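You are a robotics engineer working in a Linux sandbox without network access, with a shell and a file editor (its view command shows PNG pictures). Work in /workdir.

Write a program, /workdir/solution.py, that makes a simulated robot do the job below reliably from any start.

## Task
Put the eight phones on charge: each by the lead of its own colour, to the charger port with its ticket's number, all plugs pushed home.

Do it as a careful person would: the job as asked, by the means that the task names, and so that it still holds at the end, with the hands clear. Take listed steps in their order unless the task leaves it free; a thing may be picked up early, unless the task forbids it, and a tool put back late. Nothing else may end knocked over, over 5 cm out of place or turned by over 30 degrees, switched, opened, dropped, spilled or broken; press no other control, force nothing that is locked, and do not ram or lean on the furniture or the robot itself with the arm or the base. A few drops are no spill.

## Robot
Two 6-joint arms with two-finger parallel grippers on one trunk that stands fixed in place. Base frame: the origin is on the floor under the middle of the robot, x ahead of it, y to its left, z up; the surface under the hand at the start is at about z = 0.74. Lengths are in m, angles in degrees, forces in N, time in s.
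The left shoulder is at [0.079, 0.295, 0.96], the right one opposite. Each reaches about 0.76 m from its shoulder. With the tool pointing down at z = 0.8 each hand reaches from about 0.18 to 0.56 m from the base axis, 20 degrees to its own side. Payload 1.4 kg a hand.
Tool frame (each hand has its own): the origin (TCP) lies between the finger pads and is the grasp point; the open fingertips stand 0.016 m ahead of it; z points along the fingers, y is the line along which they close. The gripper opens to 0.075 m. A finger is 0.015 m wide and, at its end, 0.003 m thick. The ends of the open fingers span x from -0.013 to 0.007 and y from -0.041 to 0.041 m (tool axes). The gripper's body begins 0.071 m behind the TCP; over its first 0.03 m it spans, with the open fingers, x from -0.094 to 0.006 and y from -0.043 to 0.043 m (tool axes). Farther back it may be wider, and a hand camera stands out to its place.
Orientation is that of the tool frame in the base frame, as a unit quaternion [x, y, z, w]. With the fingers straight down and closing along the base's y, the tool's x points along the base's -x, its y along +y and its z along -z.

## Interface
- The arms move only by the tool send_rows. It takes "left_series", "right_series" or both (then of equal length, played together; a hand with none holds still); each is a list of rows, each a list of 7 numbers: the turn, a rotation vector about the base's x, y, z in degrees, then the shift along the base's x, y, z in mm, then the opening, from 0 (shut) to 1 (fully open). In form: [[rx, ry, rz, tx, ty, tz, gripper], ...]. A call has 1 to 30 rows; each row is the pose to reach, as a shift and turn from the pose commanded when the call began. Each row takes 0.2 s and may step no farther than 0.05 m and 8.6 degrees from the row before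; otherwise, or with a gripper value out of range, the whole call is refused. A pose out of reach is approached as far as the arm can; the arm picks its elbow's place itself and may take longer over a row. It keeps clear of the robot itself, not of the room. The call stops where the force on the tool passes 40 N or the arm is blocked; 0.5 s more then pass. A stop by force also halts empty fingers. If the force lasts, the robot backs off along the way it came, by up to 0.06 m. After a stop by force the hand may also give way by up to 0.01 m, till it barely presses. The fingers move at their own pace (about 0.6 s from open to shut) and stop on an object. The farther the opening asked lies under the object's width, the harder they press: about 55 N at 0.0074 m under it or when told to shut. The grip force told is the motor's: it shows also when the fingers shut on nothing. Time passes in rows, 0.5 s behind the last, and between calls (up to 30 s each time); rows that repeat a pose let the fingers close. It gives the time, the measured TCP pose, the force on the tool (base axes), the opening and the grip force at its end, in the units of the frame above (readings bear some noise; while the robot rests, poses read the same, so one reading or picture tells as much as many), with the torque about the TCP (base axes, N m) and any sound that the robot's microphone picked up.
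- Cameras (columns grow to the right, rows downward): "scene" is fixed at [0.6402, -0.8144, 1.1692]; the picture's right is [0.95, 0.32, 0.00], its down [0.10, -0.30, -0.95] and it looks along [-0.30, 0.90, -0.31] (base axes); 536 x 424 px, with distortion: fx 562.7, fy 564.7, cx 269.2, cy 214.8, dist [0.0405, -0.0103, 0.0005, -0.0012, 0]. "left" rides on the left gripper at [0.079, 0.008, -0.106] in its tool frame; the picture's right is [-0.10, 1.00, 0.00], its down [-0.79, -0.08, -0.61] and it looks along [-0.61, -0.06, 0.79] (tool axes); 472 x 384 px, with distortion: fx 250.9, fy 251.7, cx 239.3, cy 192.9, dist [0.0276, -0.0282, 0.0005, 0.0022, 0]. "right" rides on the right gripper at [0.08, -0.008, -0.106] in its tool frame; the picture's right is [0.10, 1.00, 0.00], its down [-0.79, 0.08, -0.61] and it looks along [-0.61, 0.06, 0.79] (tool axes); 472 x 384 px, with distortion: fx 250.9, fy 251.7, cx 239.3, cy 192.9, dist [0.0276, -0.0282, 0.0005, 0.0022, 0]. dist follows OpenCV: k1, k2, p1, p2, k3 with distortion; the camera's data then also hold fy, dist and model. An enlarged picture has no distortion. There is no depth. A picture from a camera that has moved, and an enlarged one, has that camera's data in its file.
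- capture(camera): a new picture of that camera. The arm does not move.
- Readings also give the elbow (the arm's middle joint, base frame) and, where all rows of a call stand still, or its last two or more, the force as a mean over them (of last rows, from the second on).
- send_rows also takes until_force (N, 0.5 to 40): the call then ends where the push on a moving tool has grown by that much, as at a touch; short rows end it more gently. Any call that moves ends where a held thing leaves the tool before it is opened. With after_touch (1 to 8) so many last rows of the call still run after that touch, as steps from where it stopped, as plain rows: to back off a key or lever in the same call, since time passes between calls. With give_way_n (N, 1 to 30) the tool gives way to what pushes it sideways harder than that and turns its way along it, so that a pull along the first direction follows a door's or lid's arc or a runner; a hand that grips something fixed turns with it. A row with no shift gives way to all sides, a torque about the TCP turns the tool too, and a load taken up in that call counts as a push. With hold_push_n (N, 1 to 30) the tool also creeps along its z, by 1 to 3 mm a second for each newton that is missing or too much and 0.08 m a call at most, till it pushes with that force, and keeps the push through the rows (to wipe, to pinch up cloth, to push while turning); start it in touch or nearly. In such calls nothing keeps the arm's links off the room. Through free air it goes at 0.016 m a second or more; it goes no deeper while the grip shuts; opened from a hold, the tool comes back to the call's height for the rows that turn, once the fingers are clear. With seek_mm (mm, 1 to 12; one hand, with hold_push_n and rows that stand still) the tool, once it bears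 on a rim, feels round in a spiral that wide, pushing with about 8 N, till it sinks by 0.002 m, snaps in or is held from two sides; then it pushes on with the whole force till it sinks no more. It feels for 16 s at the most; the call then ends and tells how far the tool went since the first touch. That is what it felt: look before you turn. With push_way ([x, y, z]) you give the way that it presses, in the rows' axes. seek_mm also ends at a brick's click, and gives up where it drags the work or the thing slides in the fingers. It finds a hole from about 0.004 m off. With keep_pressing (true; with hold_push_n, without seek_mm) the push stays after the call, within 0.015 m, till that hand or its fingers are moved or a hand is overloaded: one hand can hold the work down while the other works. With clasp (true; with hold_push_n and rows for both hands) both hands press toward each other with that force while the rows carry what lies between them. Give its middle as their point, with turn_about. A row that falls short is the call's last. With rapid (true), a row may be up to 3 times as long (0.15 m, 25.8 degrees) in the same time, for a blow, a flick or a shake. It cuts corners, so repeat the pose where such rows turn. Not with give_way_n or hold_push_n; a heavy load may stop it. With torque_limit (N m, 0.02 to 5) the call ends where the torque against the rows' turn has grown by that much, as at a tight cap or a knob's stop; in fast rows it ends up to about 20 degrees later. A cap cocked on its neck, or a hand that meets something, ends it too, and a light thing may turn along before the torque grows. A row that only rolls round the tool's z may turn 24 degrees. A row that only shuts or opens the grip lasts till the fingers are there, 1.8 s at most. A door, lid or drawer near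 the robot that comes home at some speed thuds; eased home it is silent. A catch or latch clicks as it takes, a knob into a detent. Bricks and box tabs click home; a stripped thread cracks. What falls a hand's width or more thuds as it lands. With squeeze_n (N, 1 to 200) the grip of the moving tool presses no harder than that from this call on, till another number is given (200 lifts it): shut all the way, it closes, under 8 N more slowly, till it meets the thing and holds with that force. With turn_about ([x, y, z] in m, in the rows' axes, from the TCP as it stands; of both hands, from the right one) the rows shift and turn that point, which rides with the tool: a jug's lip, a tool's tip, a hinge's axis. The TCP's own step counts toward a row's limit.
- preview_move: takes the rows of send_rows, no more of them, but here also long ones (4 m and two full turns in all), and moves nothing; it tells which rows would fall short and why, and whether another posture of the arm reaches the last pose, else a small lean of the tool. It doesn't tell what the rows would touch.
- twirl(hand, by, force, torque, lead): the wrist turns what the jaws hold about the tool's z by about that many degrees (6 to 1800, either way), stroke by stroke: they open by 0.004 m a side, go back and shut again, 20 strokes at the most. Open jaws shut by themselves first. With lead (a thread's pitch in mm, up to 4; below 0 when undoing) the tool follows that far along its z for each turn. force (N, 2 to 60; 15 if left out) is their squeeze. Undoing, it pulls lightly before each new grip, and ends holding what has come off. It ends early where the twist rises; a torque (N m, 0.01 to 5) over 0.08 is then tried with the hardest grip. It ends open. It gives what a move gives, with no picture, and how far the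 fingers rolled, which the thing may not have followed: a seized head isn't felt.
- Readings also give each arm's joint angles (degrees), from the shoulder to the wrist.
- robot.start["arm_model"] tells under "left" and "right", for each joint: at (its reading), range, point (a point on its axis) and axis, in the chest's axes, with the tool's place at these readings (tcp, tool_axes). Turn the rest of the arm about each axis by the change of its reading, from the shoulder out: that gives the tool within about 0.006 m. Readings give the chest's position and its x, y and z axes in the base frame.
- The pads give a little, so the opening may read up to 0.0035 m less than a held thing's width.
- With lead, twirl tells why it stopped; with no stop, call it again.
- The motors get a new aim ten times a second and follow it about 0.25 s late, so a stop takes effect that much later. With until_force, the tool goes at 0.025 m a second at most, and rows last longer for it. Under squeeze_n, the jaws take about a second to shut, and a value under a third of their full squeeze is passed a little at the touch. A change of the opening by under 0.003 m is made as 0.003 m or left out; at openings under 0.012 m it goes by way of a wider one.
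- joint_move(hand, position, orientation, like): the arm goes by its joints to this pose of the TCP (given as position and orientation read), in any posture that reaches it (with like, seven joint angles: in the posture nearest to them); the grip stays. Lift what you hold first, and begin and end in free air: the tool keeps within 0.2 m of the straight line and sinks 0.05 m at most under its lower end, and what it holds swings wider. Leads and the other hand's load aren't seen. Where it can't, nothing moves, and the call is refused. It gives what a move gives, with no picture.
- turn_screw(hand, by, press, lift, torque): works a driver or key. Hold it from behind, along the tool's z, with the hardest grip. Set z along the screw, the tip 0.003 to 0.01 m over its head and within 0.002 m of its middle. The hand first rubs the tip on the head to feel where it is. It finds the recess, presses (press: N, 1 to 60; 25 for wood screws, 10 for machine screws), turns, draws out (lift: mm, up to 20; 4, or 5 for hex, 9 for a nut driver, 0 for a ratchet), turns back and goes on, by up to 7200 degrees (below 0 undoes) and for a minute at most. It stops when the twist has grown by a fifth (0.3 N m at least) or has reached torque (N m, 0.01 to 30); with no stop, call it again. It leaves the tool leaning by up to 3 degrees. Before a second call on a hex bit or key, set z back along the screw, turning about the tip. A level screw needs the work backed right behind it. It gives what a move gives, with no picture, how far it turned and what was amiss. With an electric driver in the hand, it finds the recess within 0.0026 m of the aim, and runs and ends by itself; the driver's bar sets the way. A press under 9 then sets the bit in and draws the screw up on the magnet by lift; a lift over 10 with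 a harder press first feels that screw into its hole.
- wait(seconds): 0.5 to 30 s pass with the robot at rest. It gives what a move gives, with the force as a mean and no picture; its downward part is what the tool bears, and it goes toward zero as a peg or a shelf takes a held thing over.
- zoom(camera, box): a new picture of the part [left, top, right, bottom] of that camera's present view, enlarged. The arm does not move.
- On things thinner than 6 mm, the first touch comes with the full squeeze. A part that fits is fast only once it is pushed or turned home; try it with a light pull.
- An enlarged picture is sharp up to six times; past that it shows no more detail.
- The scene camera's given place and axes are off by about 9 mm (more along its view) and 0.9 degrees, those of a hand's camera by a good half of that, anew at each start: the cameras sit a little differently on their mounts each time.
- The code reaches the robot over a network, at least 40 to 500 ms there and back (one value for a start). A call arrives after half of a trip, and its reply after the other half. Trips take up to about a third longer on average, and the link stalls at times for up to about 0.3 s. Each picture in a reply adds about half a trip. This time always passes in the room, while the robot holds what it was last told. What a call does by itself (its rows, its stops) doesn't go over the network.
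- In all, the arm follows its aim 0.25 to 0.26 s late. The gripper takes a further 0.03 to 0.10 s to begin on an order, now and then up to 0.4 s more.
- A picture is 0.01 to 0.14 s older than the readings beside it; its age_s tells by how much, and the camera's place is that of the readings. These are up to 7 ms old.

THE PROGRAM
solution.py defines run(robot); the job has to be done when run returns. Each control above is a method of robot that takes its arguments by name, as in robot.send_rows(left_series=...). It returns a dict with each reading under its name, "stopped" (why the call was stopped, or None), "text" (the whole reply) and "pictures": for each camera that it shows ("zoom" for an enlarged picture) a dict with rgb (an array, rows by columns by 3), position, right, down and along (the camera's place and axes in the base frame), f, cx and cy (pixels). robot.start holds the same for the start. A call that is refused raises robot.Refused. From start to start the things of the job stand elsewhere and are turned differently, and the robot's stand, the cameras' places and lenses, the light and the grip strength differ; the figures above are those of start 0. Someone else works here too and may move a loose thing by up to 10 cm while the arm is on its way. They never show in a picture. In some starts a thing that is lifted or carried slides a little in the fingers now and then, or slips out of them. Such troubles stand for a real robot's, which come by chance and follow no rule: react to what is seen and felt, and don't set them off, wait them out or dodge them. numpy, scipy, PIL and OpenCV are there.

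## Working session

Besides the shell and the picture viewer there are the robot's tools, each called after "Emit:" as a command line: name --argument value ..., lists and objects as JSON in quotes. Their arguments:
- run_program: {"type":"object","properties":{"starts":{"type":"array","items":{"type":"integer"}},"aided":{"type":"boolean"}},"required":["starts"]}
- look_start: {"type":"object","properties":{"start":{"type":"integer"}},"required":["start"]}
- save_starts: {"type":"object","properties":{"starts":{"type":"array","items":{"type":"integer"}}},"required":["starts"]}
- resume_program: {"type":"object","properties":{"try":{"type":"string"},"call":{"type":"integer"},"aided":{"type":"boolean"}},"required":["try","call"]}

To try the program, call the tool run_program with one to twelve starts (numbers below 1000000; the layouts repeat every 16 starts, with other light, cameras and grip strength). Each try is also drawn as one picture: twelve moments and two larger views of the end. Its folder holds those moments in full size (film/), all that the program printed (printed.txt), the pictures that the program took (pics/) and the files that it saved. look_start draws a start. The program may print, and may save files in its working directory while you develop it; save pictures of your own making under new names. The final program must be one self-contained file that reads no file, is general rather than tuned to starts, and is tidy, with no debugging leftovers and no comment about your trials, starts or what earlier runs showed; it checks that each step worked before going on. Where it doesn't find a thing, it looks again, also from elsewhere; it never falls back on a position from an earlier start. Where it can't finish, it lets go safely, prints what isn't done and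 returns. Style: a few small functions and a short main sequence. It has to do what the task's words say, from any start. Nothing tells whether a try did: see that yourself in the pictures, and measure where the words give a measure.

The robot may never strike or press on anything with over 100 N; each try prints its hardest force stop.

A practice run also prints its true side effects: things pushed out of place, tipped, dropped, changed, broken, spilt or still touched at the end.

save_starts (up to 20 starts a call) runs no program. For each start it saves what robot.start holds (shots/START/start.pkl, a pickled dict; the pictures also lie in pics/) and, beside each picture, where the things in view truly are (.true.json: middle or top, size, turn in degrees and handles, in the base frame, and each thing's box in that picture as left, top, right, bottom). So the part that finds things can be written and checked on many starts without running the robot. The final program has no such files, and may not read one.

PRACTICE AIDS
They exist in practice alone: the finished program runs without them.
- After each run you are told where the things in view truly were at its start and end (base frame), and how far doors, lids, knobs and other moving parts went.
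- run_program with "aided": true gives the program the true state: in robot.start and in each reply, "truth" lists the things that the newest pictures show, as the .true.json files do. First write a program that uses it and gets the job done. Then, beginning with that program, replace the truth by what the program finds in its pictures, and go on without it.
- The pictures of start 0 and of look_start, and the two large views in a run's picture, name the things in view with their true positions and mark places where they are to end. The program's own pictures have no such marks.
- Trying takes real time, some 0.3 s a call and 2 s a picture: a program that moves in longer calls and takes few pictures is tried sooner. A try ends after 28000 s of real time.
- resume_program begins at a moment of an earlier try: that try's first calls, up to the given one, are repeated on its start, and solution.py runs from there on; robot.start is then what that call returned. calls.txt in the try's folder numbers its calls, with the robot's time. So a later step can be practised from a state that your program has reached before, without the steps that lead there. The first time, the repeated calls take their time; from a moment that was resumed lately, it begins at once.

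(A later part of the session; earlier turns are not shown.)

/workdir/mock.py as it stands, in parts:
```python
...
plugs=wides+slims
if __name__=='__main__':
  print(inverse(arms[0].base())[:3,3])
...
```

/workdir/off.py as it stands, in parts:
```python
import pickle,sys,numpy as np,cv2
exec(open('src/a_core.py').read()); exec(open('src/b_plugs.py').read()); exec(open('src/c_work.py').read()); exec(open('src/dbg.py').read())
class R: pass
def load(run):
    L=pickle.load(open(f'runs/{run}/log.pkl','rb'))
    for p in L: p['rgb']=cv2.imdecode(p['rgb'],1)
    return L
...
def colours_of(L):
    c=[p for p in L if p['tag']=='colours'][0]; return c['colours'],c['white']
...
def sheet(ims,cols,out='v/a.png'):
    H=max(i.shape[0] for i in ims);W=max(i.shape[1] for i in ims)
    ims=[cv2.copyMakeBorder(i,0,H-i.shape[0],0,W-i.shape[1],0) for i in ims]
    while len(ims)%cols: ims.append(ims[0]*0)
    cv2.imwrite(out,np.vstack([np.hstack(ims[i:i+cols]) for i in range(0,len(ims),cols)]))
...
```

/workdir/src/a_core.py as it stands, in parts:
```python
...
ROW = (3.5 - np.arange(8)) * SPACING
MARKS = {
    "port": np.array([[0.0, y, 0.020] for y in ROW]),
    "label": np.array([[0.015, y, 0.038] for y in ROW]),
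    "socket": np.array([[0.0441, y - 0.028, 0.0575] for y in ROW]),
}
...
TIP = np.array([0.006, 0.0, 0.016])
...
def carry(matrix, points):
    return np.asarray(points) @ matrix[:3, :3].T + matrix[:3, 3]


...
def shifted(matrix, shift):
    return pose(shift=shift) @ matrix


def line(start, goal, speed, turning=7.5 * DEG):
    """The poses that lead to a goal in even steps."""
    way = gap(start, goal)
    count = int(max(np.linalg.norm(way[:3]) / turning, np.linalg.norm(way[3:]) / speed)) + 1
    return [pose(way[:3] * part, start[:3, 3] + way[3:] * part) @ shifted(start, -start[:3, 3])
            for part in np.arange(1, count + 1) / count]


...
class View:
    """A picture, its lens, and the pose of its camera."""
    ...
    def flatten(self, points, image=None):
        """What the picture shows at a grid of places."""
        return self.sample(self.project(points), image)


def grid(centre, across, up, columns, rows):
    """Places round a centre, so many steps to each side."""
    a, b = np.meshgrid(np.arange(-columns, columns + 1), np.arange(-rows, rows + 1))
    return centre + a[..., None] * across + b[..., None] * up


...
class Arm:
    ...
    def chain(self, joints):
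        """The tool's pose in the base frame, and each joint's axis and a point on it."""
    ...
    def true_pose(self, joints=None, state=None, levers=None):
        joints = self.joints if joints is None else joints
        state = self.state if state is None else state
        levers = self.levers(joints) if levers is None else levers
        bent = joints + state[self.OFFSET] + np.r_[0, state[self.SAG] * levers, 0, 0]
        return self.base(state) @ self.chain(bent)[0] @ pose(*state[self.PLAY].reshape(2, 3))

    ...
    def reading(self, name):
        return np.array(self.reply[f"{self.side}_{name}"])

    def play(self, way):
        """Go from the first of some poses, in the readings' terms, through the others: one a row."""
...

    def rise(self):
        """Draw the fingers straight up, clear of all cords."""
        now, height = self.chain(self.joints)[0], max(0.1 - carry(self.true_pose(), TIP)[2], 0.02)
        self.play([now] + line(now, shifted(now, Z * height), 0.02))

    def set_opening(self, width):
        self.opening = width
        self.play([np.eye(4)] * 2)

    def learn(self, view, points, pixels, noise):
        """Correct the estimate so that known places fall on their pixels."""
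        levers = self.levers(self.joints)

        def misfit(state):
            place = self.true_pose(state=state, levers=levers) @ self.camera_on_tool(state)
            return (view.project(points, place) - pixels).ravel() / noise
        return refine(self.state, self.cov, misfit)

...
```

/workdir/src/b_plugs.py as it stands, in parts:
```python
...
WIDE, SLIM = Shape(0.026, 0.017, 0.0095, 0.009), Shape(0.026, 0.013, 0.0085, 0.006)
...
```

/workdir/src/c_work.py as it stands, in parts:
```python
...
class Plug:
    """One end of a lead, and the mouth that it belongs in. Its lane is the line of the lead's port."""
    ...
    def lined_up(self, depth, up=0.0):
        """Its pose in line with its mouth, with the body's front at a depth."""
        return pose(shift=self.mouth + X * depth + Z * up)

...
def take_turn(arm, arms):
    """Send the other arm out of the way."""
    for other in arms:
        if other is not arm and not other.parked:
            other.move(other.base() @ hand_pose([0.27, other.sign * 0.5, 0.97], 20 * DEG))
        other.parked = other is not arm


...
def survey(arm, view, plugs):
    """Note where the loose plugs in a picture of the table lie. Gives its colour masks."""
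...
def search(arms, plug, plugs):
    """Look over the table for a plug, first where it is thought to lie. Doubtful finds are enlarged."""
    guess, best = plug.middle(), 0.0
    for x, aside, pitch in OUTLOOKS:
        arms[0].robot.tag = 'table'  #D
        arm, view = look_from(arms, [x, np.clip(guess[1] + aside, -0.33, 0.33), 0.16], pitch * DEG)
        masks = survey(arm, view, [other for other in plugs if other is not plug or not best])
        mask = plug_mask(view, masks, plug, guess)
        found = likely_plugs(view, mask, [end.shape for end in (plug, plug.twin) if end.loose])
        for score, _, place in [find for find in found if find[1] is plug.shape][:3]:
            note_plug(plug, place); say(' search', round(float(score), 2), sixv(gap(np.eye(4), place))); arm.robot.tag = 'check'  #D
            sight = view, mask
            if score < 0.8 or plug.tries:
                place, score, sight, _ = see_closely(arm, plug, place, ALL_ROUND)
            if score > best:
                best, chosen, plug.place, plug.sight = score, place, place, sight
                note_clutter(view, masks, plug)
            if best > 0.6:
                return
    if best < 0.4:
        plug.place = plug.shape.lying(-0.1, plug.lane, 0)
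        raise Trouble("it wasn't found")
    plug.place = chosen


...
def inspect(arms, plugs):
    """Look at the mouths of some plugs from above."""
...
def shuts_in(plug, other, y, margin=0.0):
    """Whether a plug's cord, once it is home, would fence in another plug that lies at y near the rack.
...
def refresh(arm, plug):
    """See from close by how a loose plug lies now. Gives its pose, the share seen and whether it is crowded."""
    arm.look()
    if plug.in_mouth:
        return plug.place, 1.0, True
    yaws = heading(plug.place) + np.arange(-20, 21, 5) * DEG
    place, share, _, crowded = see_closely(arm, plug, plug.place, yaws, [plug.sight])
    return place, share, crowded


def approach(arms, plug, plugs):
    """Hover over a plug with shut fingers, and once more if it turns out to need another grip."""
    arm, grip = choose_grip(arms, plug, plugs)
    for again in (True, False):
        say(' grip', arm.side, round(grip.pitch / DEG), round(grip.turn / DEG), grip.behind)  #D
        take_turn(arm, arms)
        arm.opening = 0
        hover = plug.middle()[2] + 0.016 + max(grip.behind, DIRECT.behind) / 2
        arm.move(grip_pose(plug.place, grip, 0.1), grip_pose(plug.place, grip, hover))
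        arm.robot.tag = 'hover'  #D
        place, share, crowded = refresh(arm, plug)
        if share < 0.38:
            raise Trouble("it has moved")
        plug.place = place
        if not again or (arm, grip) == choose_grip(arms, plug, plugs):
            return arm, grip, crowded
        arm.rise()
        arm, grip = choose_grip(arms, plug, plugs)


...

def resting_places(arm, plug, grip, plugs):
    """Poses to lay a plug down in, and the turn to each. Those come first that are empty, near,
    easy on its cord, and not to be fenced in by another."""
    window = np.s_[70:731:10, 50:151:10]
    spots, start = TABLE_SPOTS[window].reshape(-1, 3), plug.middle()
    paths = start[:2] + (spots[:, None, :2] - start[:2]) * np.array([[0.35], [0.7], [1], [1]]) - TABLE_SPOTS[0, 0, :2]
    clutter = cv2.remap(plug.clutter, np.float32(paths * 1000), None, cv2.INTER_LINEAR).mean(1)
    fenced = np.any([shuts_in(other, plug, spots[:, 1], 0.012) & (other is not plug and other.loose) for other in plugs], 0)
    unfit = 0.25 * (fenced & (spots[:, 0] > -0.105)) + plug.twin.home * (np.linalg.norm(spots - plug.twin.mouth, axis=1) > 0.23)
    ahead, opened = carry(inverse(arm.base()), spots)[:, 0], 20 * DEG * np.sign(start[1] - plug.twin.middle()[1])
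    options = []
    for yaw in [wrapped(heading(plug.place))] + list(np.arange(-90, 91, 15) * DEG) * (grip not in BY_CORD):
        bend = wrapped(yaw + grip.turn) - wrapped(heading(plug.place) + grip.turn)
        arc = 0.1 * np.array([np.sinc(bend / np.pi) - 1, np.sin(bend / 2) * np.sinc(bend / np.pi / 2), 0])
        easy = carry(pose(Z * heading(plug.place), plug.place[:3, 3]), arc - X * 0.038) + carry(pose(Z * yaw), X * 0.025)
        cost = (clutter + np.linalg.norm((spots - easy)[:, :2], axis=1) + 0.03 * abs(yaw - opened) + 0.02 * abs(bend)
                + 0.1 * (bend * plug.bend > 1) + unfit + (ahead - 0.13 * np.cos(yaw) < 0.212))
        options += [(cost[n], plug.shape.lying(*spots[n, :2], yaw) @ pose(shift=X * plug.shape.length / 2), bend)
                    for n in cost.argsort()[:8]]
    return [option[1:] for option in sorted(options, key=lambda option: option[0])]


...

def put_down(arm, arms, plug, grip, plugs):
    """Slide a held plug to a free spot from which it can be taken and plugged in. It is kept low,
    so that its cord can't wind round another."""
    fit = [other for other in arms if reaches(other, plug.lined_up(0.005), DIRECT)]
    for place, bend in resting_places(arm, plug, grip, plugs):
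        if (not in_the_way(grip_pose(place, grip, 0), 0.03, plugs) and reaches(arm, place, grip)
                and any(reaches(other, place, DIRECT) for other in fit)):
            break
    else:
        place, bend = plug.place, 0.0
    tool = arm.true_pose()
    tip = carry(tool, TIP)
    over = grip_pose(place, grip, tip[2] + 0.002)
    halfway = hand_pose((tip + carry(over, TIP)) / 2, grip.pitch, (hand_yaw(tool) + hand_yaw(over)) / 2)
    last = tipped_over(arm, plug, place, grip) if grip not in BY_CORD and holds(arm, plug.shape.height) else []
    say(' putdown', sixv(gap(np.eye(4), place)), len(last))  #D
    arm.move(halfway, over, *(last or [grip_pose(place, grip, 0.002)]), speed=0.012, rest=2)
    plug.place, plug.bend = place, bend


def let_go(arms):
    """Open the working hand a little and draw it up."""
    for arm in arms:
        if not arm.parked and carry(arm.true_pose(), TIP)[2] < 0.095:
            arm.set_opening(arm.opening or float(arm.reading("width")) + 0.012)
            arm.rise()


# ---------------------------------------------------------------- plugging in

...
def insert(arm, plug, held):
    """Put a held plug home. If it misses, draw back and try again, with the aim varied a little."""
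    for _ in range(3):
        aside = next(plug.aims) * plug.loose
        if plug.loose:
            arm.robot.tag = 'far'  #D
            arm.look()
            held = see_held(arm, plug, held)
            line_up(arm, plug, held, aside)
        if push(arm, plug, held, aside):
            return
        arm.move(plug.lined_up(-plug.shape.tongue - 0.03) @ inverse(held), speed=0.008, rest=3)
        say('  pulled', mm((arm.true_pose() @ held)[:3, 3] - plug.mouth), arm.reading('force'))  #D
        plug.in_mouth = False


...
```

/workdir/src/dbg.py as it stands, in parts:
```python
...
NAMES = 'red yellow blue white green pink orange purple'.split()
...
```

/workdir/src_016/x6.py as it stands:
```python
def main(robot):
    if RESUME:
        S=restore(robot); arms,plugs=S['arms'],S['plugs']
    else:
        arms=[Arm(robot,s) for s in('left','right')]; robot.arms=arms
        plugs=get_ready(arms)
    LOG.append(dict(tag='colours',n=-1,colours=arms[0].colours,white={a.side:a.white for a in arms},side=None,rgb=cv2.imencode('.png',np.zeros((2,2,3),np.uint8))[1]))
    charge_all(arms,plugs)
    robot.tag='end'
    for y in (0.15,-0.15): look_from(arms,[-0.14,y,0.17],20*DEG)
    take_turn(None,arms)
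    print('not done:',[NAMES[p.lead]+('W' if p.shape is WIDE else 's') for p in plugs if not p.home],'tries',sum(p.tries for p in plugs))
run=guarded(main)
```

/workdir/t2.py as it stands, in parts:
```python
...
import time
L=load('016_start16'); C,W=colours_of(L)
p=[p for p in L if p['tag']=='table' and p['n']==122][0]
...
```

```bash
cd /workdir; python3 - <<'E'
s=open('src/c_work.py').read()
def rep(a,b):
    global s
    assert s.count(a)==1,(a,s.count(a)); s=s.replace(a,b)
rep("[other for other in plugs if other is not plug or not best]","plugs")
rep('''    """Send the other arm out of the way."""
    for other in arms:
''','''    """Let go of what is held, and send the other arm out of the way."""
    for other in arms:
        other.let_go()
''')
a=s.index('def let_go(arms)'); b=s.index('# ---------------------------------------------------------------- plugging in')
s=s[:a]+s[b:]
rep("        arm.rise()\n","")
rep("        let_go(arms)\n","")
rep('''                if plug.loose:
                    search(arms, plug, plugs)
                else:
                    inspect(arms, [plug])
''','''                if plug.in_mouth:
                    inspect(arms, [plug])
                if plug.loose:
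                    search(arms, plug, plugs)
''')
rep('''def resting_places(arm, plug, grip, plugs):
    """Poses to lay a plug down in, and the turn to each. Those come first that are empty, near,
    easy on its cord, and not to be fenced in by another."""''','''def resting_places(arm, plug, grip, sooner):
    """Poses to lay a plug down in, and the turn to each. Those come first that are empty, near,
    easy on its cord, and not fenced in by the plugs that may go home sooner."""''')
rep('''    fenced = np.any([shuts_in(other, plug, spots[:, 1], 0.012) & (other is not plug and other.loose) for other in plugs], 0)
    unfit = 0.25 * (fenced & (spots[:, 0] > -0.105)) + plug.twin.home * (np.linalg.norm(spots - plug.twin.mouth, axis=1) > 0.23)
''','''    unfit = 1.0 * plug.twin.home * (np.linalg.norm(spots - plug.twin.mouth, axis=1) > 0.23)
    for other in sooner:
        fenced = shuts_in(other, plug, spots[:, 1], 0.012)
        unfit = np.maximum(unfit, fenced * (0.25 * (spots[:, 0] > -0.105) + 0.05 * (other.shape is WIDE)))
''')
rep("def put_down(arm, arms, plug, grip, plugs):","def put_down(arm, arms, plug, grip, plugs, sooner):")
rep("in resting_places(arm, plug, grip, plugs):","in resting_places(arm, plug, grip, sooner):")
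rep("            put_down(arm, arms, plug, grip, plugs)\n","            put_down(arm, arms, plug, grip, plugs, [other for other in plugs if only_move and other.loose and other is not plug])\n")
open('src/c_work.py','w').write(s)
s=open('src/a_core.py').read()
a=s.index('    def rise(self):'); b=s.index('    def set_opening(')
s=s[:a]+s[b:]
rep('''    def learn(self''','''    def let_go(self):
        """If the fingers are down among the cords, open them a little and draw them straight up."""
        height = 0.1 - carry(self.true_pose(), TIP)[2]
        if height > 0.005:
            self.set_opening(self.opening or float(self.reading("width")) + 0.012)
            now = self.chain(self.joints)[0]
            self.play([now] + line(now, shifted(now, Z * (height + 0.005)), 0.02))

    def learn(self''')
open('src/a_core.py','w').write(s)
E
./mk.sh src/x6.py
cat > t.py <<'E'
from off import *
import time,sys
ports=[1,2,0,5,3,4,7,6]
def mkplugs():
    plugs=[]
    for lead in np.argsort(ports):
        w,s=Plug(lead,WIDE,MARKS['port'][ports[lead]],ROW[ports[lead]]),Plug(lead,SLIM,MARKS['socket'][lead],ROW[ports[lead]]); w.twin,s.twin=s,w; plugs+=[w,s]
    return plugs
class A: pass
if __name__=='__main__':
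  ims=[]
  for r in ['016_start16','016_start17','016_start18','016_start19','016_start20','016_start23','016_start25','016_start31']:
    L=load(r); C,W=colours_of(L); plugs=mkplugs()
    T=[p for p in L if p['tag']=='table' and not p.get('box')]
    # first picture of each wide's turn; earlier wides are home
    done=[]; row=[]
    for p in T:
        if 'lead' not in p or not p['wide'] or p['lead'] in done: continue
        a=A(); a.white=W[p['side']]; a.colours=C; v=View(p,p['place']); t=time.time(); survey(a,v,plugs); dt=time.time()-t
        if len(done) in (1,2,3,5):
            g=grid(np.array([-0.085,v.place[1,3],0.003]),-Y*0.001,-X*0.001,230,95)
            im=v.flatten(g)[...,::-1]; im=(im*min(255/np.percentile(im,99),2)).clip(0,255).astype(np.uint8).copy()
            for q in plugs:
                if q.loose:
                    def px(P): return (int(230-(P[1]-v.place[1,3])*1000),int(95-(P[0]+0.085)*1000))
                    cv2.arrowedLine(im,px(carry(q.place,-X*0.026)),px(q.place[:3,3]),(0,0,0) if q.shape is WIDE else (255,255,0),1,tipLength=.3)
            u={NAMES[q.lead][:3]:[NAMES[l][:3] for l in q.under] for q in plugs if q.loose and q.under}
            cv2.putText(im,f"{r[9:]} {dt:.1f}s {u}".replace("'",""),(3,185),0,.42,(0,255,255)); ims.append(im)
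        w=[q for q in plugs if q.lead==p['lead'] and q.shape is WIDE][0]; w.home=True; w.place=w.lined_up(0); done.append(p['lead'])
        if len(done)>5: break
  sheet(ims,4)
E
python3 t.py
```

```text
(no output)
```

View /workdir/v/a.png

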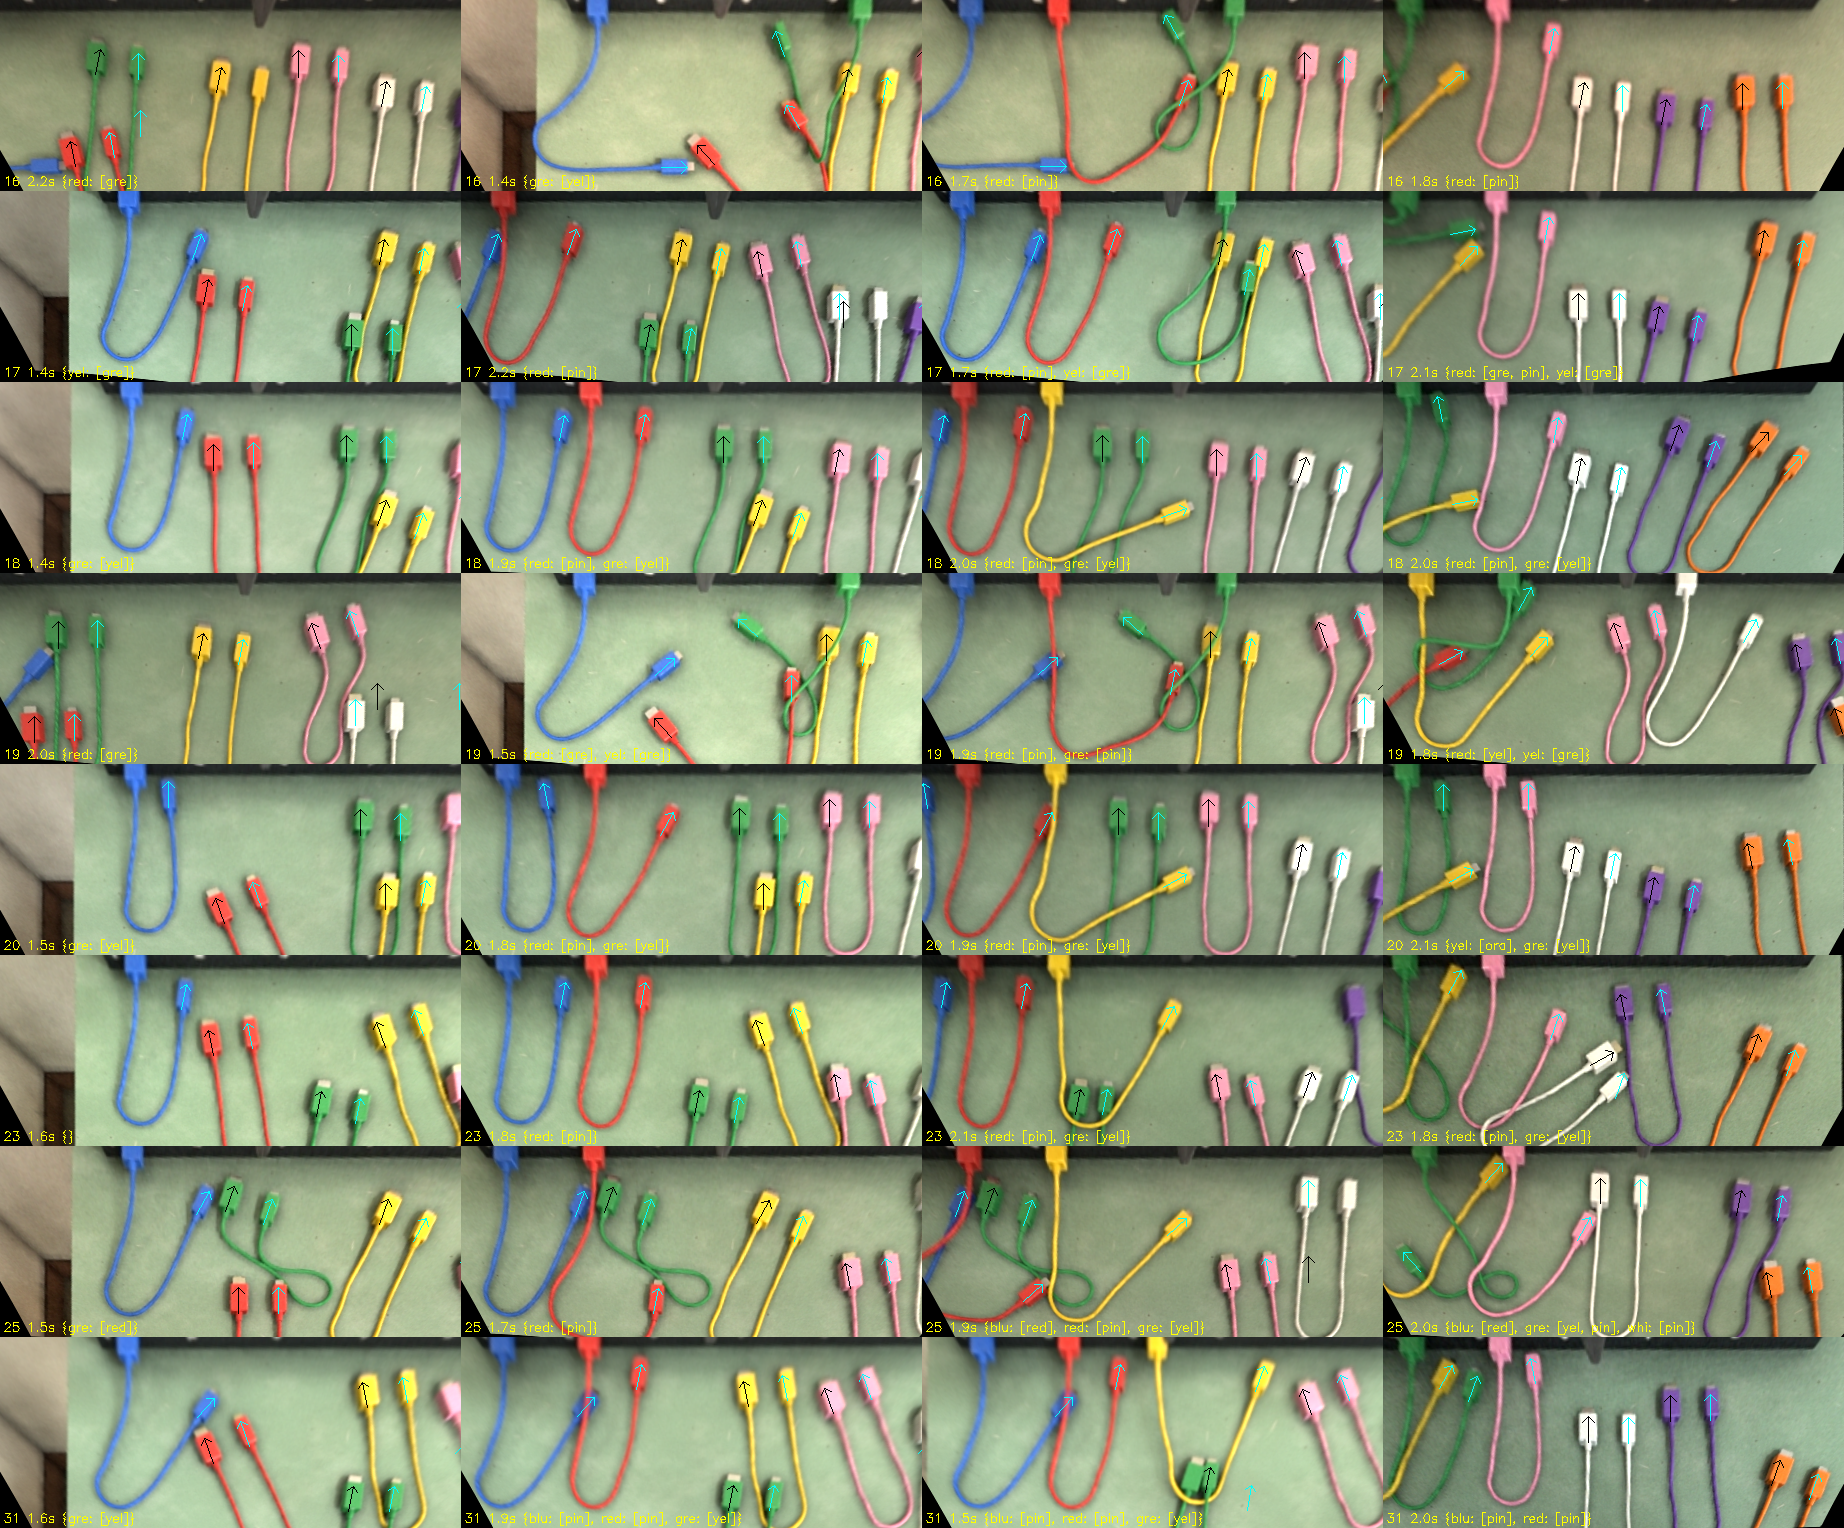

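```bash
cd /workdir; ls; cat mk.sh; wc -l src/*.py; cat src/a_core.py
```

```text
ba.py
ba2.py
base.py
cal.pkl
ev_held.py
geo.py
kin.py
lay.py
lm.py
m.py
mk.sh
mock.py
mont.py
off.py
pics
res.py
runs
shots
solution.py
src
src_012
src_014
src_016
start0
summ.py
t.py
t2.py
v
#!/bin/sh
cat src/a_core.py src/b_plugs.py $(ls src/c_*.py 2>/dev/null) src/dbg.py "$@" > solution.py && python3 -c "import solution"
  421 src/a_core.py
  261 src/b_plugs.py
  584 src/c_work.py
   87 src/dbg.py
   17 src/x1.py
   39 src/x2.py
  103 src/x3.py
   21 src/x4.py
   18 src/x5.py
   13 src/x6.py
 1564 total
"""Put eight phones on charge.

All places are in the rack's frame: the origin lies on the table under the middle of the charger's
front, x runs into the rack, y along it to the left, z up. Each hand camera finds its own place
from the ports and labels, and each arm learns from that how far its readings are off.
"""
from collections import namedtuple
from itertools import cycle, product

import cv2
import numpy as np
from scipy.ndimage import uniform_filter
from scipy.optimize import linear_sum_assignment
from scipy.spatial.transform import Rotation

X, Y, Z = np.eye(3)
DEG = np.pi / 180
TABLE = 0.74

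# The rack, slot by slot from the left.
SPACING = 0.082
ROW = (3.5 - np.arange(8)) * SPACING
MARKS = {
    "port": np.array([[0.0, y, 0.020] for y in ROW]),
    "label": np.array([[0.015, y, 0.038] for y in ROW]),
    "socket": np.array([[0.0441, y - 0.028, 0.0575] for y in ROW]),
}
TICKETS = np.array([[0.0836, y - 0.028, 0.0632] for y in ROW])

# The rear corner of the fingertips, in the tool's frame.
TIP = np.array([0.006, 0.0, 0.016])
OPENING = 0.075


class Trouble(Exception):
    """A step didn't work."""


# ---------------------------------------------------------------- geometry

def pose(turn=(0, 0, 0), shift=(0, 0, 0)):
    matrix = np.eye(4)
    matrix[:3, :3] = cv2.Rodrigues(np.array(turn, float))[0]
    matrix[:3, 3] = shift
    return matrix


def inverse(matrix):
    return np.linalg.inv(matrix)


def carry(matrix, points):
    return np.asarray(points) @ matrix[:3, :3].T + matrix[:3, 3]


def gap(start, goal):
    """The turn and the shift that lead from one pose to another, in the outer frame's axes."""
    turn = Rotation.from_matrix(goal[:3, :3] @ start[:3, :3].T).as_rotvec()
    return np.r_[turn, goal[:3, 3] - start[:3, 3]]


def shifted(matrix, shift):
    return pose(shift=shift) @ matrix


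def line(start, goal, speed, turning=7.5 * DEG):
    """The poses that lead to a goal in even steps."""
    way = gap(start, goal)
    count = int(max(np.linalg.norm(way[:3]) / turning, np.linalg.norm(way[3:]) / speed)) + 1
    return [pose(way[:3] * part, start[:3, 3] + way[3:] * part) @ shifted(start, -start[:3, 3])
            for part in np.arange(1, count + 1) / count]


def hand_pose(tip, pitch, yaw=0.0):
    """The tool with its fingertips at a place, leaning forward from straight down by pitch."""
    return pose(Z * yaw, tip) @ pose(Y * (np.pi - pitch)) @ pose(shift=-TIP)


def hand_yaw(tool):
    return np.arctan2(-tool[0, 1], tool[1, 1])


def refine(mean, cov, misfit, start=None, scales=(30, 10, 4, 2, 2)):
    """The likeliest state and its covariance, from a prior and misfits in units of their noise."""
    state = np.array(mean if start is None else start, float)
    prior = info = np.linalg.inv(cov)
    for scale in scales:
        miss = misfit(state)
        slope = np.array([misfit(state + step) - miss for step in np.eye(len(state)) * 1e-6]).T * 1e6
        weight = 1 / (1 + (miss / scale) ** 2)
        info = prior + slope.T @ (weight[:, None] * slope)
        state -= np.linalg.solve(info, slope.T @ (weight * miss) + prior @ (state - mean))
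    return state, np.linalg.inv(info)


def disc(size):
    return cv2.getStructuringElement(cv2.MORPH_ELLIPSE, (size, size))


def peak_offset(before, at, after):
    return (before - after) / (2 * np.minimum(before - 2 * at + after, -1e-9))


# ---------------------------------------------------------------- pictures

class View:
    """A picture, its lens, and the pose of its camera."""

    def __init__(self, picture, place):
        self.rgb = picture["rgb"].astype(np.float32)
        self.focal = np.array([picture["f"], picture.get("fy", picture["f"])], float)
        self.centre = np.array([picture["cx"], picture["cy"]]) - 0.5
        self.dist = np.array(picture.get("dist", np.zeros(5)), float)
        self.place = place

    def project(self, points, place=None):
        local = carry(inverse(self.place if place is None else place), points)
        x, y = np.moveaxis(local[..., :2] / np.maximum(local[..., 2:], 1e-3), -1, 0)
        k1, k2, p1, p2, k3 = self.dist
        r2 = np.minimum(x * x + y * y, 2.0)
        grow = 1 + r2 * (k1 + r2 * (k2 + r2 * k3))
        u = x * grow + 2 * p1 * x * y + p2 * (r2 + 2 * x * x)
        v = y * grow + 2 * p2 * x * y + p1 * (r2 + 2 * y * y)
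        return np.stack([u, v], -1) * self.focal + self.centre

    def holds(self, pixels, margin=0):
        size = np.array(self.rgb.shape[1::-1])
        return np.all((pixels >= margin) & (pixels <= size - 1 - margin), axis=-1)

    def pixel_size(self, point):
        return max(carry(inverse(self.place), point)[2], 1e-3) / self.focal[0]

    def sample(self, pixels, image=None):
        return cv2.remap(self.rgb if image is None else image, pixels.astype(np.float32), None,
                         cv2.INTER_LINEAR)

    def flatten(self, points, image=None):
        """What the picture shows at a grid of places."""
        return self.sample(self.project(points), image)


def grid(centre, across, up, columns, rows):
    """Places round a centre, so many steps to each side."""
    a, b = np.meshgrid(np.arange(-columns, columns + 1), np.arange(-rows, rows + 1))
    return centre + a[..., None] * across + b[..., None] * up


def mark_pattern(kind, step):
    """How a mark of the rack looks, the part of it that counts, and its upright direction."""
    half, up = {"port": ((0.010, 0.0057), Z), "socket": ((0.0072, 0.0035), Z),
                "label": ((0.019, 0.0148), X)}[kind]
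    spots = np.abs(grid(0, X * step, Y * step, int(half[0] / step), int(half[1] / step)))

    def box(width, height):
        inside = np.clip((np.array([width, height]) / 2 - spots[..., :2]) / step + 0.5, 0, 1)
        return inside.prod(-1).astype(np.float32)

    if kind == "port":
        return box(0.0145, 0.0069) - 1.15 * box(0.013, 0.0053), box(1, 1), up
    if kind == "socket":
        return -box(0.0088, 0.0034), box(1, 1), up
    return box(0.0277, 0.0248), 1 - np.ceil(box(0.016, 0.023)), up


def mark_scores(view, kind, centre, reach):
    """Places within reach (across, up) of a centre, and how like a mark the picture is at each."""
    size = view.pixel_size(centre)
    step = max(size / 2, 0.0004 if kind == "label" else 0.00015, min(reach) / 60)
    pattern, mask, up = mark_pattern(kind, step)
    tall = step / np.linalg.norm(view.project(centre + up * step) - view.project(centre))
    pattern = cv2.GaussianBlur(pattern, (0, 0), 0.7 * size / step, sigmaY=min(0.7 * tall / step, 8))
    columns, rows = (np.array(reach) / step).astype(int) + 1
    spots = grid(centre, Y * step, up * step, columns + pattern.shape[1] // 2, rows + pattern.shape[0] // 2)
    flat = view.flatten(spots)
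    flat = flat.max(2) if kind == "socket" else flat.mean(2)
    scores = cv2.matchTemplate(flat, pattern, cv2.TM_CCOEFF_NORMED, mask=mask)
    scores[~(np.abs(scores) <= 1)] = 0
    return grid(centre, Y * step, up * step, columns, rows), scores


def find_mark(view, kind, centre, reach):
    """The pixel of a mark that should lie within reach of a place, or None."""
    if not view.holds(view.project(centre), 4) or view.pixel_size(centre) * view.focal[0] < 0.05:
        return None
    spots, scores = mark_scores(view, kind, centre, (reach, reach))
    i, j = np.unravel_index(scores.argmax(), scores.shape)
    if scores[i, j] < 0.84 or not (0 < i < len(scores) - 1 and 0 < j < len(scores[0]) - 1):
        return None
    return view.project(spots[i, j] + (spots[i, j + 1] - spots[i, j]) * peak_offset(*scores[i, j - 1:j + 2])
                        + (spots[i + 1, j] - spots[i, j]) * peak_offset(*scores[i - 1:i + 2, j]))


def find_fingertip(view, pixel, reach):
    """The end of a dark finger near a pixel, against the mat. Fingers point up the picture."""
    corner = np.maximum(pixel - reach, 0).astype(int)
    window = cv2.GaussianBlur(view.rgb, (0, 0), 1.0)[corner[1]:int(pixel[1]) + reach, corner[0]:int(pixel[0]) + reach]
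    mat = np.median(view.rgb[:int(pixel[1])], axis=(0, 1))
    relative = window / mat
    grey = relative[..., 1] < 0.955 * relative[..., ::2].mean(2)
    dark = grey & (relative[..., 1] < 0.8) & (np.ptp(window, axis=2) < 0.3 * window.max(2))
    parts = cv2.connectedComponents(cv2.morphologyEx(dark.astype(np.uint8), cv2.MORPH_OPEN, disc(5)))[1]
    rows, columns = np.nonzero(parts == np.bincount(parts[-1], minlength=2)[1:].argmax() + 1)
    if not len(rows) or rows.min() == 0:
        return None
    end = rows <= rows.min() + 2
    return corner + [columns[end].mean(), rows[end].mean() - 1.5]


# ---------------------------------------------------------------- the arms

class Arm:
    """One arm, with a running estimate of how its true pose differs from its readings."""

    JOINTS = [0, 1, 3, 4, 5, 6]
    # The estimate: joint offsets, sag under gravity, the camera's mount, the rack's place, play.
    OFFSET, SAG, MOUNT, RACK, PLAY = slice(0, 6), slice(6, 9), slice(9, 15), slice(15, 19), slice(19, 25)
    PLAY_SIZE = np.r_[[0.25 * DEG] * 3, [0.001] * 3]
    DOUBT = np.r_[[0.01 * DEG, 0.7 * DEG, 0.7 * DEG, 2.5 * DEG, 2 * DEG, 2.5 * DEG], [0.02, 0.03, 0.06],
                  [0.7 * DEG] * 3, [0.005, 0.005, 0.009], [8 * DEG, 0.05, 0.05, 0.004], PLAY_SIZE]

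    def __init__(self, robot, side):
        self.robot, self.side, self.sign = robot, side, 1 if side == "left" else -1
        start, model = robot.start, robot.start["arm_model"][side]
        self.axes = np.array(model["axis"])[self.JOINTS]
        self.axes /= np.linalg.norm(self.axes, axis=1, keepdims=True)
        self.points = np.array(model["point"])[self.JOINTS]
        self.home = np.array(model["at"])[self.JOINTS] * DEG
        self.limits = np.array(model["range"])[self.JOINTS] * DEG
        self.chest = pose(shift=start["chest position"])
        self.tool = pose(Rotation.from_matrix(np.array(model["tool_axes"]).T).as_rotvec(), model["tcp"])
        self.lens = start["pictures"][side]
        turn = Rotation.from_matrix(np.array([self.lens[k] for k in ("right", "down", "along")]).T)
        self.mount = inverse(self.chest @ self.tool) @ pose(turn.as_rotvec(), self.lens["position"])
        self.state, self.cov = np.zeros(25), np.diag(self.DOUBT ** 2)
        self.state[self.RACK] = [0, 0.52, 0.1, TABLE]
        self.joints, self.reply, self.opening = self.home, start, OPENING
        self.parked, self.heard, self.white, self.colours = False, set(), np.ones(3), None

    def call(self, control, **arguments):
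        try:
            reply = getattr(self.robot, control)(**arguments)
        except self.robot.Refused as refusal:
            raise Trouble(str(refusal))
        self.heard |= {sound for sound in ("snap", "pop") if sound in reply["text"]}
        return reply

    def chain(self, joints):
        """The tool's pose in the base frame, and each joint's axis and a point on it."""
        link, axes, points = self.chest, [], []
        for axis, point, angle in zip(self.axes, self.points, joints - self.home):
            axes.append(link[:3, :3] @ axis)
            points.append(carry(link, point))
            turn = pose(axis * angle)
            turn[:3, 3] = point - turn[:3, :3] @ point
            link = link @ turn
        return link @ self.tool, np.array(axes), np.array(points)

    def levers(self, joints):
        tool, axes, points = self.chain(joints)
        weight = (tool[:3, 3] + points[5]) / 2
        return (np.cross(weight - points[1:4], -Z) * axes[1:4]).sum(1) - [0.35, 0.25, 0.0]

    def base(self, state=None):
        """The robot's base frame, seen from the rack."""
        rack = (self.state if state is None else state)[self.RACK]
        return inverse(pose(Z * rack[0], rack[1:]))

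    def true_pose(self, joints=None, state=None, levers=None):
        joints = self.joints if joints is None else joints
        state = self.state if state is None else state
        levers = self.levers(joints) if levers is None else levers
        bent = joints + state[self.OFFSET] + np.r_[0, state[self.SAG] * levers, 0, 0]
        return self.base(state) @ self.chain(bent)[0] @ pose(*state[self.PLAY].reshape(2, 3))

    def camera_on_tool(self, state=None):
        return self.mount @ pose(*(self.state if state is None else state)[self.MOUNT].reshape(2, 3))

    def camera(self):
        return self.true_pose() @ self.camera_on_tool()

    def solve(self, goal):
        """The joint readings at which the tool truly has a pose, or None if it is out of reach."""
        joints = np.array([0, 30, 100, 30, 90, 0]) * DEG
        for _ in range(30):
            miss = gap(self.true_pose(joints), goal)
            if np.abs(miss).max() < 2e-5:
                inside = (joints > self.limits[:, 0] + 3 * DEG) & (joints < self.limits[:, 1] - 3 * DEG)
                return joints if inside.all() and joints[2] > 28 * DEG else None
            tool, axes, points = self.chain(joints)
            turn = self.base()[:3, :3].T
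            slope = np.hstack([axes @ turn, np.cross(axes, tool[:3, 3] - points) @ turn]).T
            step = np.linalg.solve(slope.T @ slope + 1e-6 * np.eye(6), slope.T @ miss)
            joints = joints + step / max(1, np.abs(step).max() / 0.4)
        return None

    def note(self, reply):
        """Take in new readings. The farther the arm went, the less is known of its play."""
        joints = np.array(reply[self.side + "_joint angles"])[self.JOINTS] * DEG
        keep = np.ones(25)
        keep[self.PLAY] = 0.85 * np.exp(-np.abs(joints - self.joints).max() / (25 * DEG))
        self.state = self.state * keep
        self.cov = self.cov * np.outer(keep, keep) + np.diag((1 - keep ** 2) * self.DOUBT ** 2)
        self.joints, self.reply = joints, reply

    def reading(self, name):
        return np.array(self.reply[f"{self.side}_{name}"])

    def play(self, way):
        """Go from the first of some poses, in the readings' terms, through the others: one a row."""
        for first in range(0, len(way) - 1, 30):
            steps = [gap(way[first], goal) for goal in way[first + 1:first + 31]]
            rows = [np.r_[step[:3] / DEG, step[3:] * 1000, self.opening / OPENING].round(4).tolist() for step in steps]
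            self.note(self.call("send_rows", **{self.side + "_series": rows}))
            if self.reply["stopped"]:
                raise Trouble(self.reply["stopped"])

    def reach(self, goal):
        joints = self.solve(goal)
        if joints is None:
            raise Trouble("out of reach")
        return joints

    def move(self, *goals, speed=0.035, rest=1):
        """Go through true poses in straight lines."""
        way = [self.chain(self.joints)[0]]
        for goal in goals:
            way += line(way[-1], self.chain(self.reach(goal))[0], speed)
        self.play(way + way[-1:] * rest)

    def set_opening(self, width):
        self.opening = width
        self.play([np.eye(4)] * 2)

    def let_go(self):
        """If the fingers are down among the cords, open them a little and draw them straight up."""
        height = 0.1 - carry(self.true_pose(), TIP)[2]
        if height > 0.005:
            self.set_opening(self.opening or float(self.reading("width")) + 0.012)
            now = self.chain(self.joints)[0]
            self.play([now] + line(now, shifted(now, Z * (height + 0.005)), 0.02))

    def learn(self, view, points, pixels, noise):
        """Correct the estimate so that known places fall on their pixels."""
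        levers = self.levers(self.joints)

        def misfit(state):
            place = self.true_pose(state=state, levers=levers) @ self.camera_on_tool(state)
            return (view.project(points, place) - pixels).ravel() / noise
        return refine(self.state, self.cov, misfit)

    def locate(self, view):
        """Find the camera's place from the marks in its picture. Gives how many it found."""
        settled, found = (self.state, self.cov), []
        for reach, kinds in ((0.02, ["label"]), (0.012, ["label"]), (0.005, MARKS), (0.002, MARKS)):
            marks = [(point, find_mark(view, kind, point, reach)) for kind in kinds for point in MARKS[kind]]
            found = [(point, pixel) for point, pixel in marks if pixel is not None]
            if found:
                self.state, self.cov = settled
                self.state, self.cov = self.learn(view, *map(np.array, zip(*found)), 0.2)
                view.place = self.camera()
        return len(found)

    def capture(self):
        return View(self.call("capture", camera=self.side)["pictures"][self.side], self.camera())

    def look(self):
        view = self.capture()
        self.locate(view)
        return view

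    def zoom(self, point, times):
        """An enlarged picture round a place."""
        view = View(self.lens, self.camera())
        size = np.array(view.rgb.shape[1::-1])
        corner = np.clip(view.project(point) - size / times / 2, 0, size - size / times)
        box = [int(value) for value in (*corner, *(corner + size / times))]
        return View(self.call("zoom", camera=self.side, box=box)["pictures"]["zoom"], view.place)

    def assume_rack(self, view, shift, state, cov):
        """Start afresh from an earlier estimate, with the rack moved along by a shift."""
        place = shifted(view.place, -shift)
        rack = self.state[self.RACK] + np.r_[0, self.base()[:3, :3].T @ shift]
        self.state, self.cov, view.place = state.copy(), cov, place
        self.state[self.RACK] = rack
        return self.locate(view)

    def find_rack(self):
        """Lock on to the label ahead, then count along the row to its end on this arm's side."""
        state, cov = self.state.copy(), self.cov
        end, outward = MARKS["label"][0 if self.sign > 0 else -1], self.sign * SPACING * Y
        for x, y in ((0.33, 0.15), (0.30, 0.22), (0.28, 0.1), (0.36, 0.28), (0.25, 0.2)):
            self.state, self.cov = state.copy(), cov
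            self.move(self.base() @ hand_pose([x, 0.1 + self.sign * y, 0.93], 35 * DEG))
            view = self.capture()
            ahead = np.r_[view.place[:2, 3] + [0.32, -self.sign * 0.03], end[2]]
            spots, scores = mark_scores(view, "label", ahead, (0.08, 0.16))
            shifts = spots[np.unravel_index(scores.argmax(), scores.shape)] - MARKS["label"]
            if self.assume_rack(view, min(shifts, key=np.linalg.norm), state, cov) < 7:
                continue
            last = max(n for n in range(-7, 8) if n == -7 or find_mark(view, "label", end + n * outward, 0.008) is not None)
            if view.holds(view.project(end + (last + 1) * outward), 12):
                if self.assume_rack(view, last * outward, state, cov) >= 8:
                    return view
        raise Trouble("the charger wasn't found")

    def find_fingers(self):
        """Find how the camera sits on the hand from where it sees the open fingertips."""
        corners = TIP + np.outer([-1, 1], Y) * (self.reading("width") / 2 + 0.0023)
        view = self.zoom(carry(self.true_pose(), TIP), 2.0)
        expected = view.project(corners, self.camera_on_tool())
        pixels = [find_fingertip(view, pixel, 60) for pixel in expected]
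        if any(pixel is None for pixel in pixels):
            return False

        def misfit(state):
            return (view.project(corners, self.camera_on_tool(state)) - pixels).ravel() / 0.8
        state, cov = refine(self.state, self.cov, misfit, scales=(1e3,) * 3)
        if np.abs(misfit(state)).max() > 3 or np.abs(state[self.MOUNT][3:]).max() > 0.03:
            return False
        self.state, self.cov = state, cov
        return True
```

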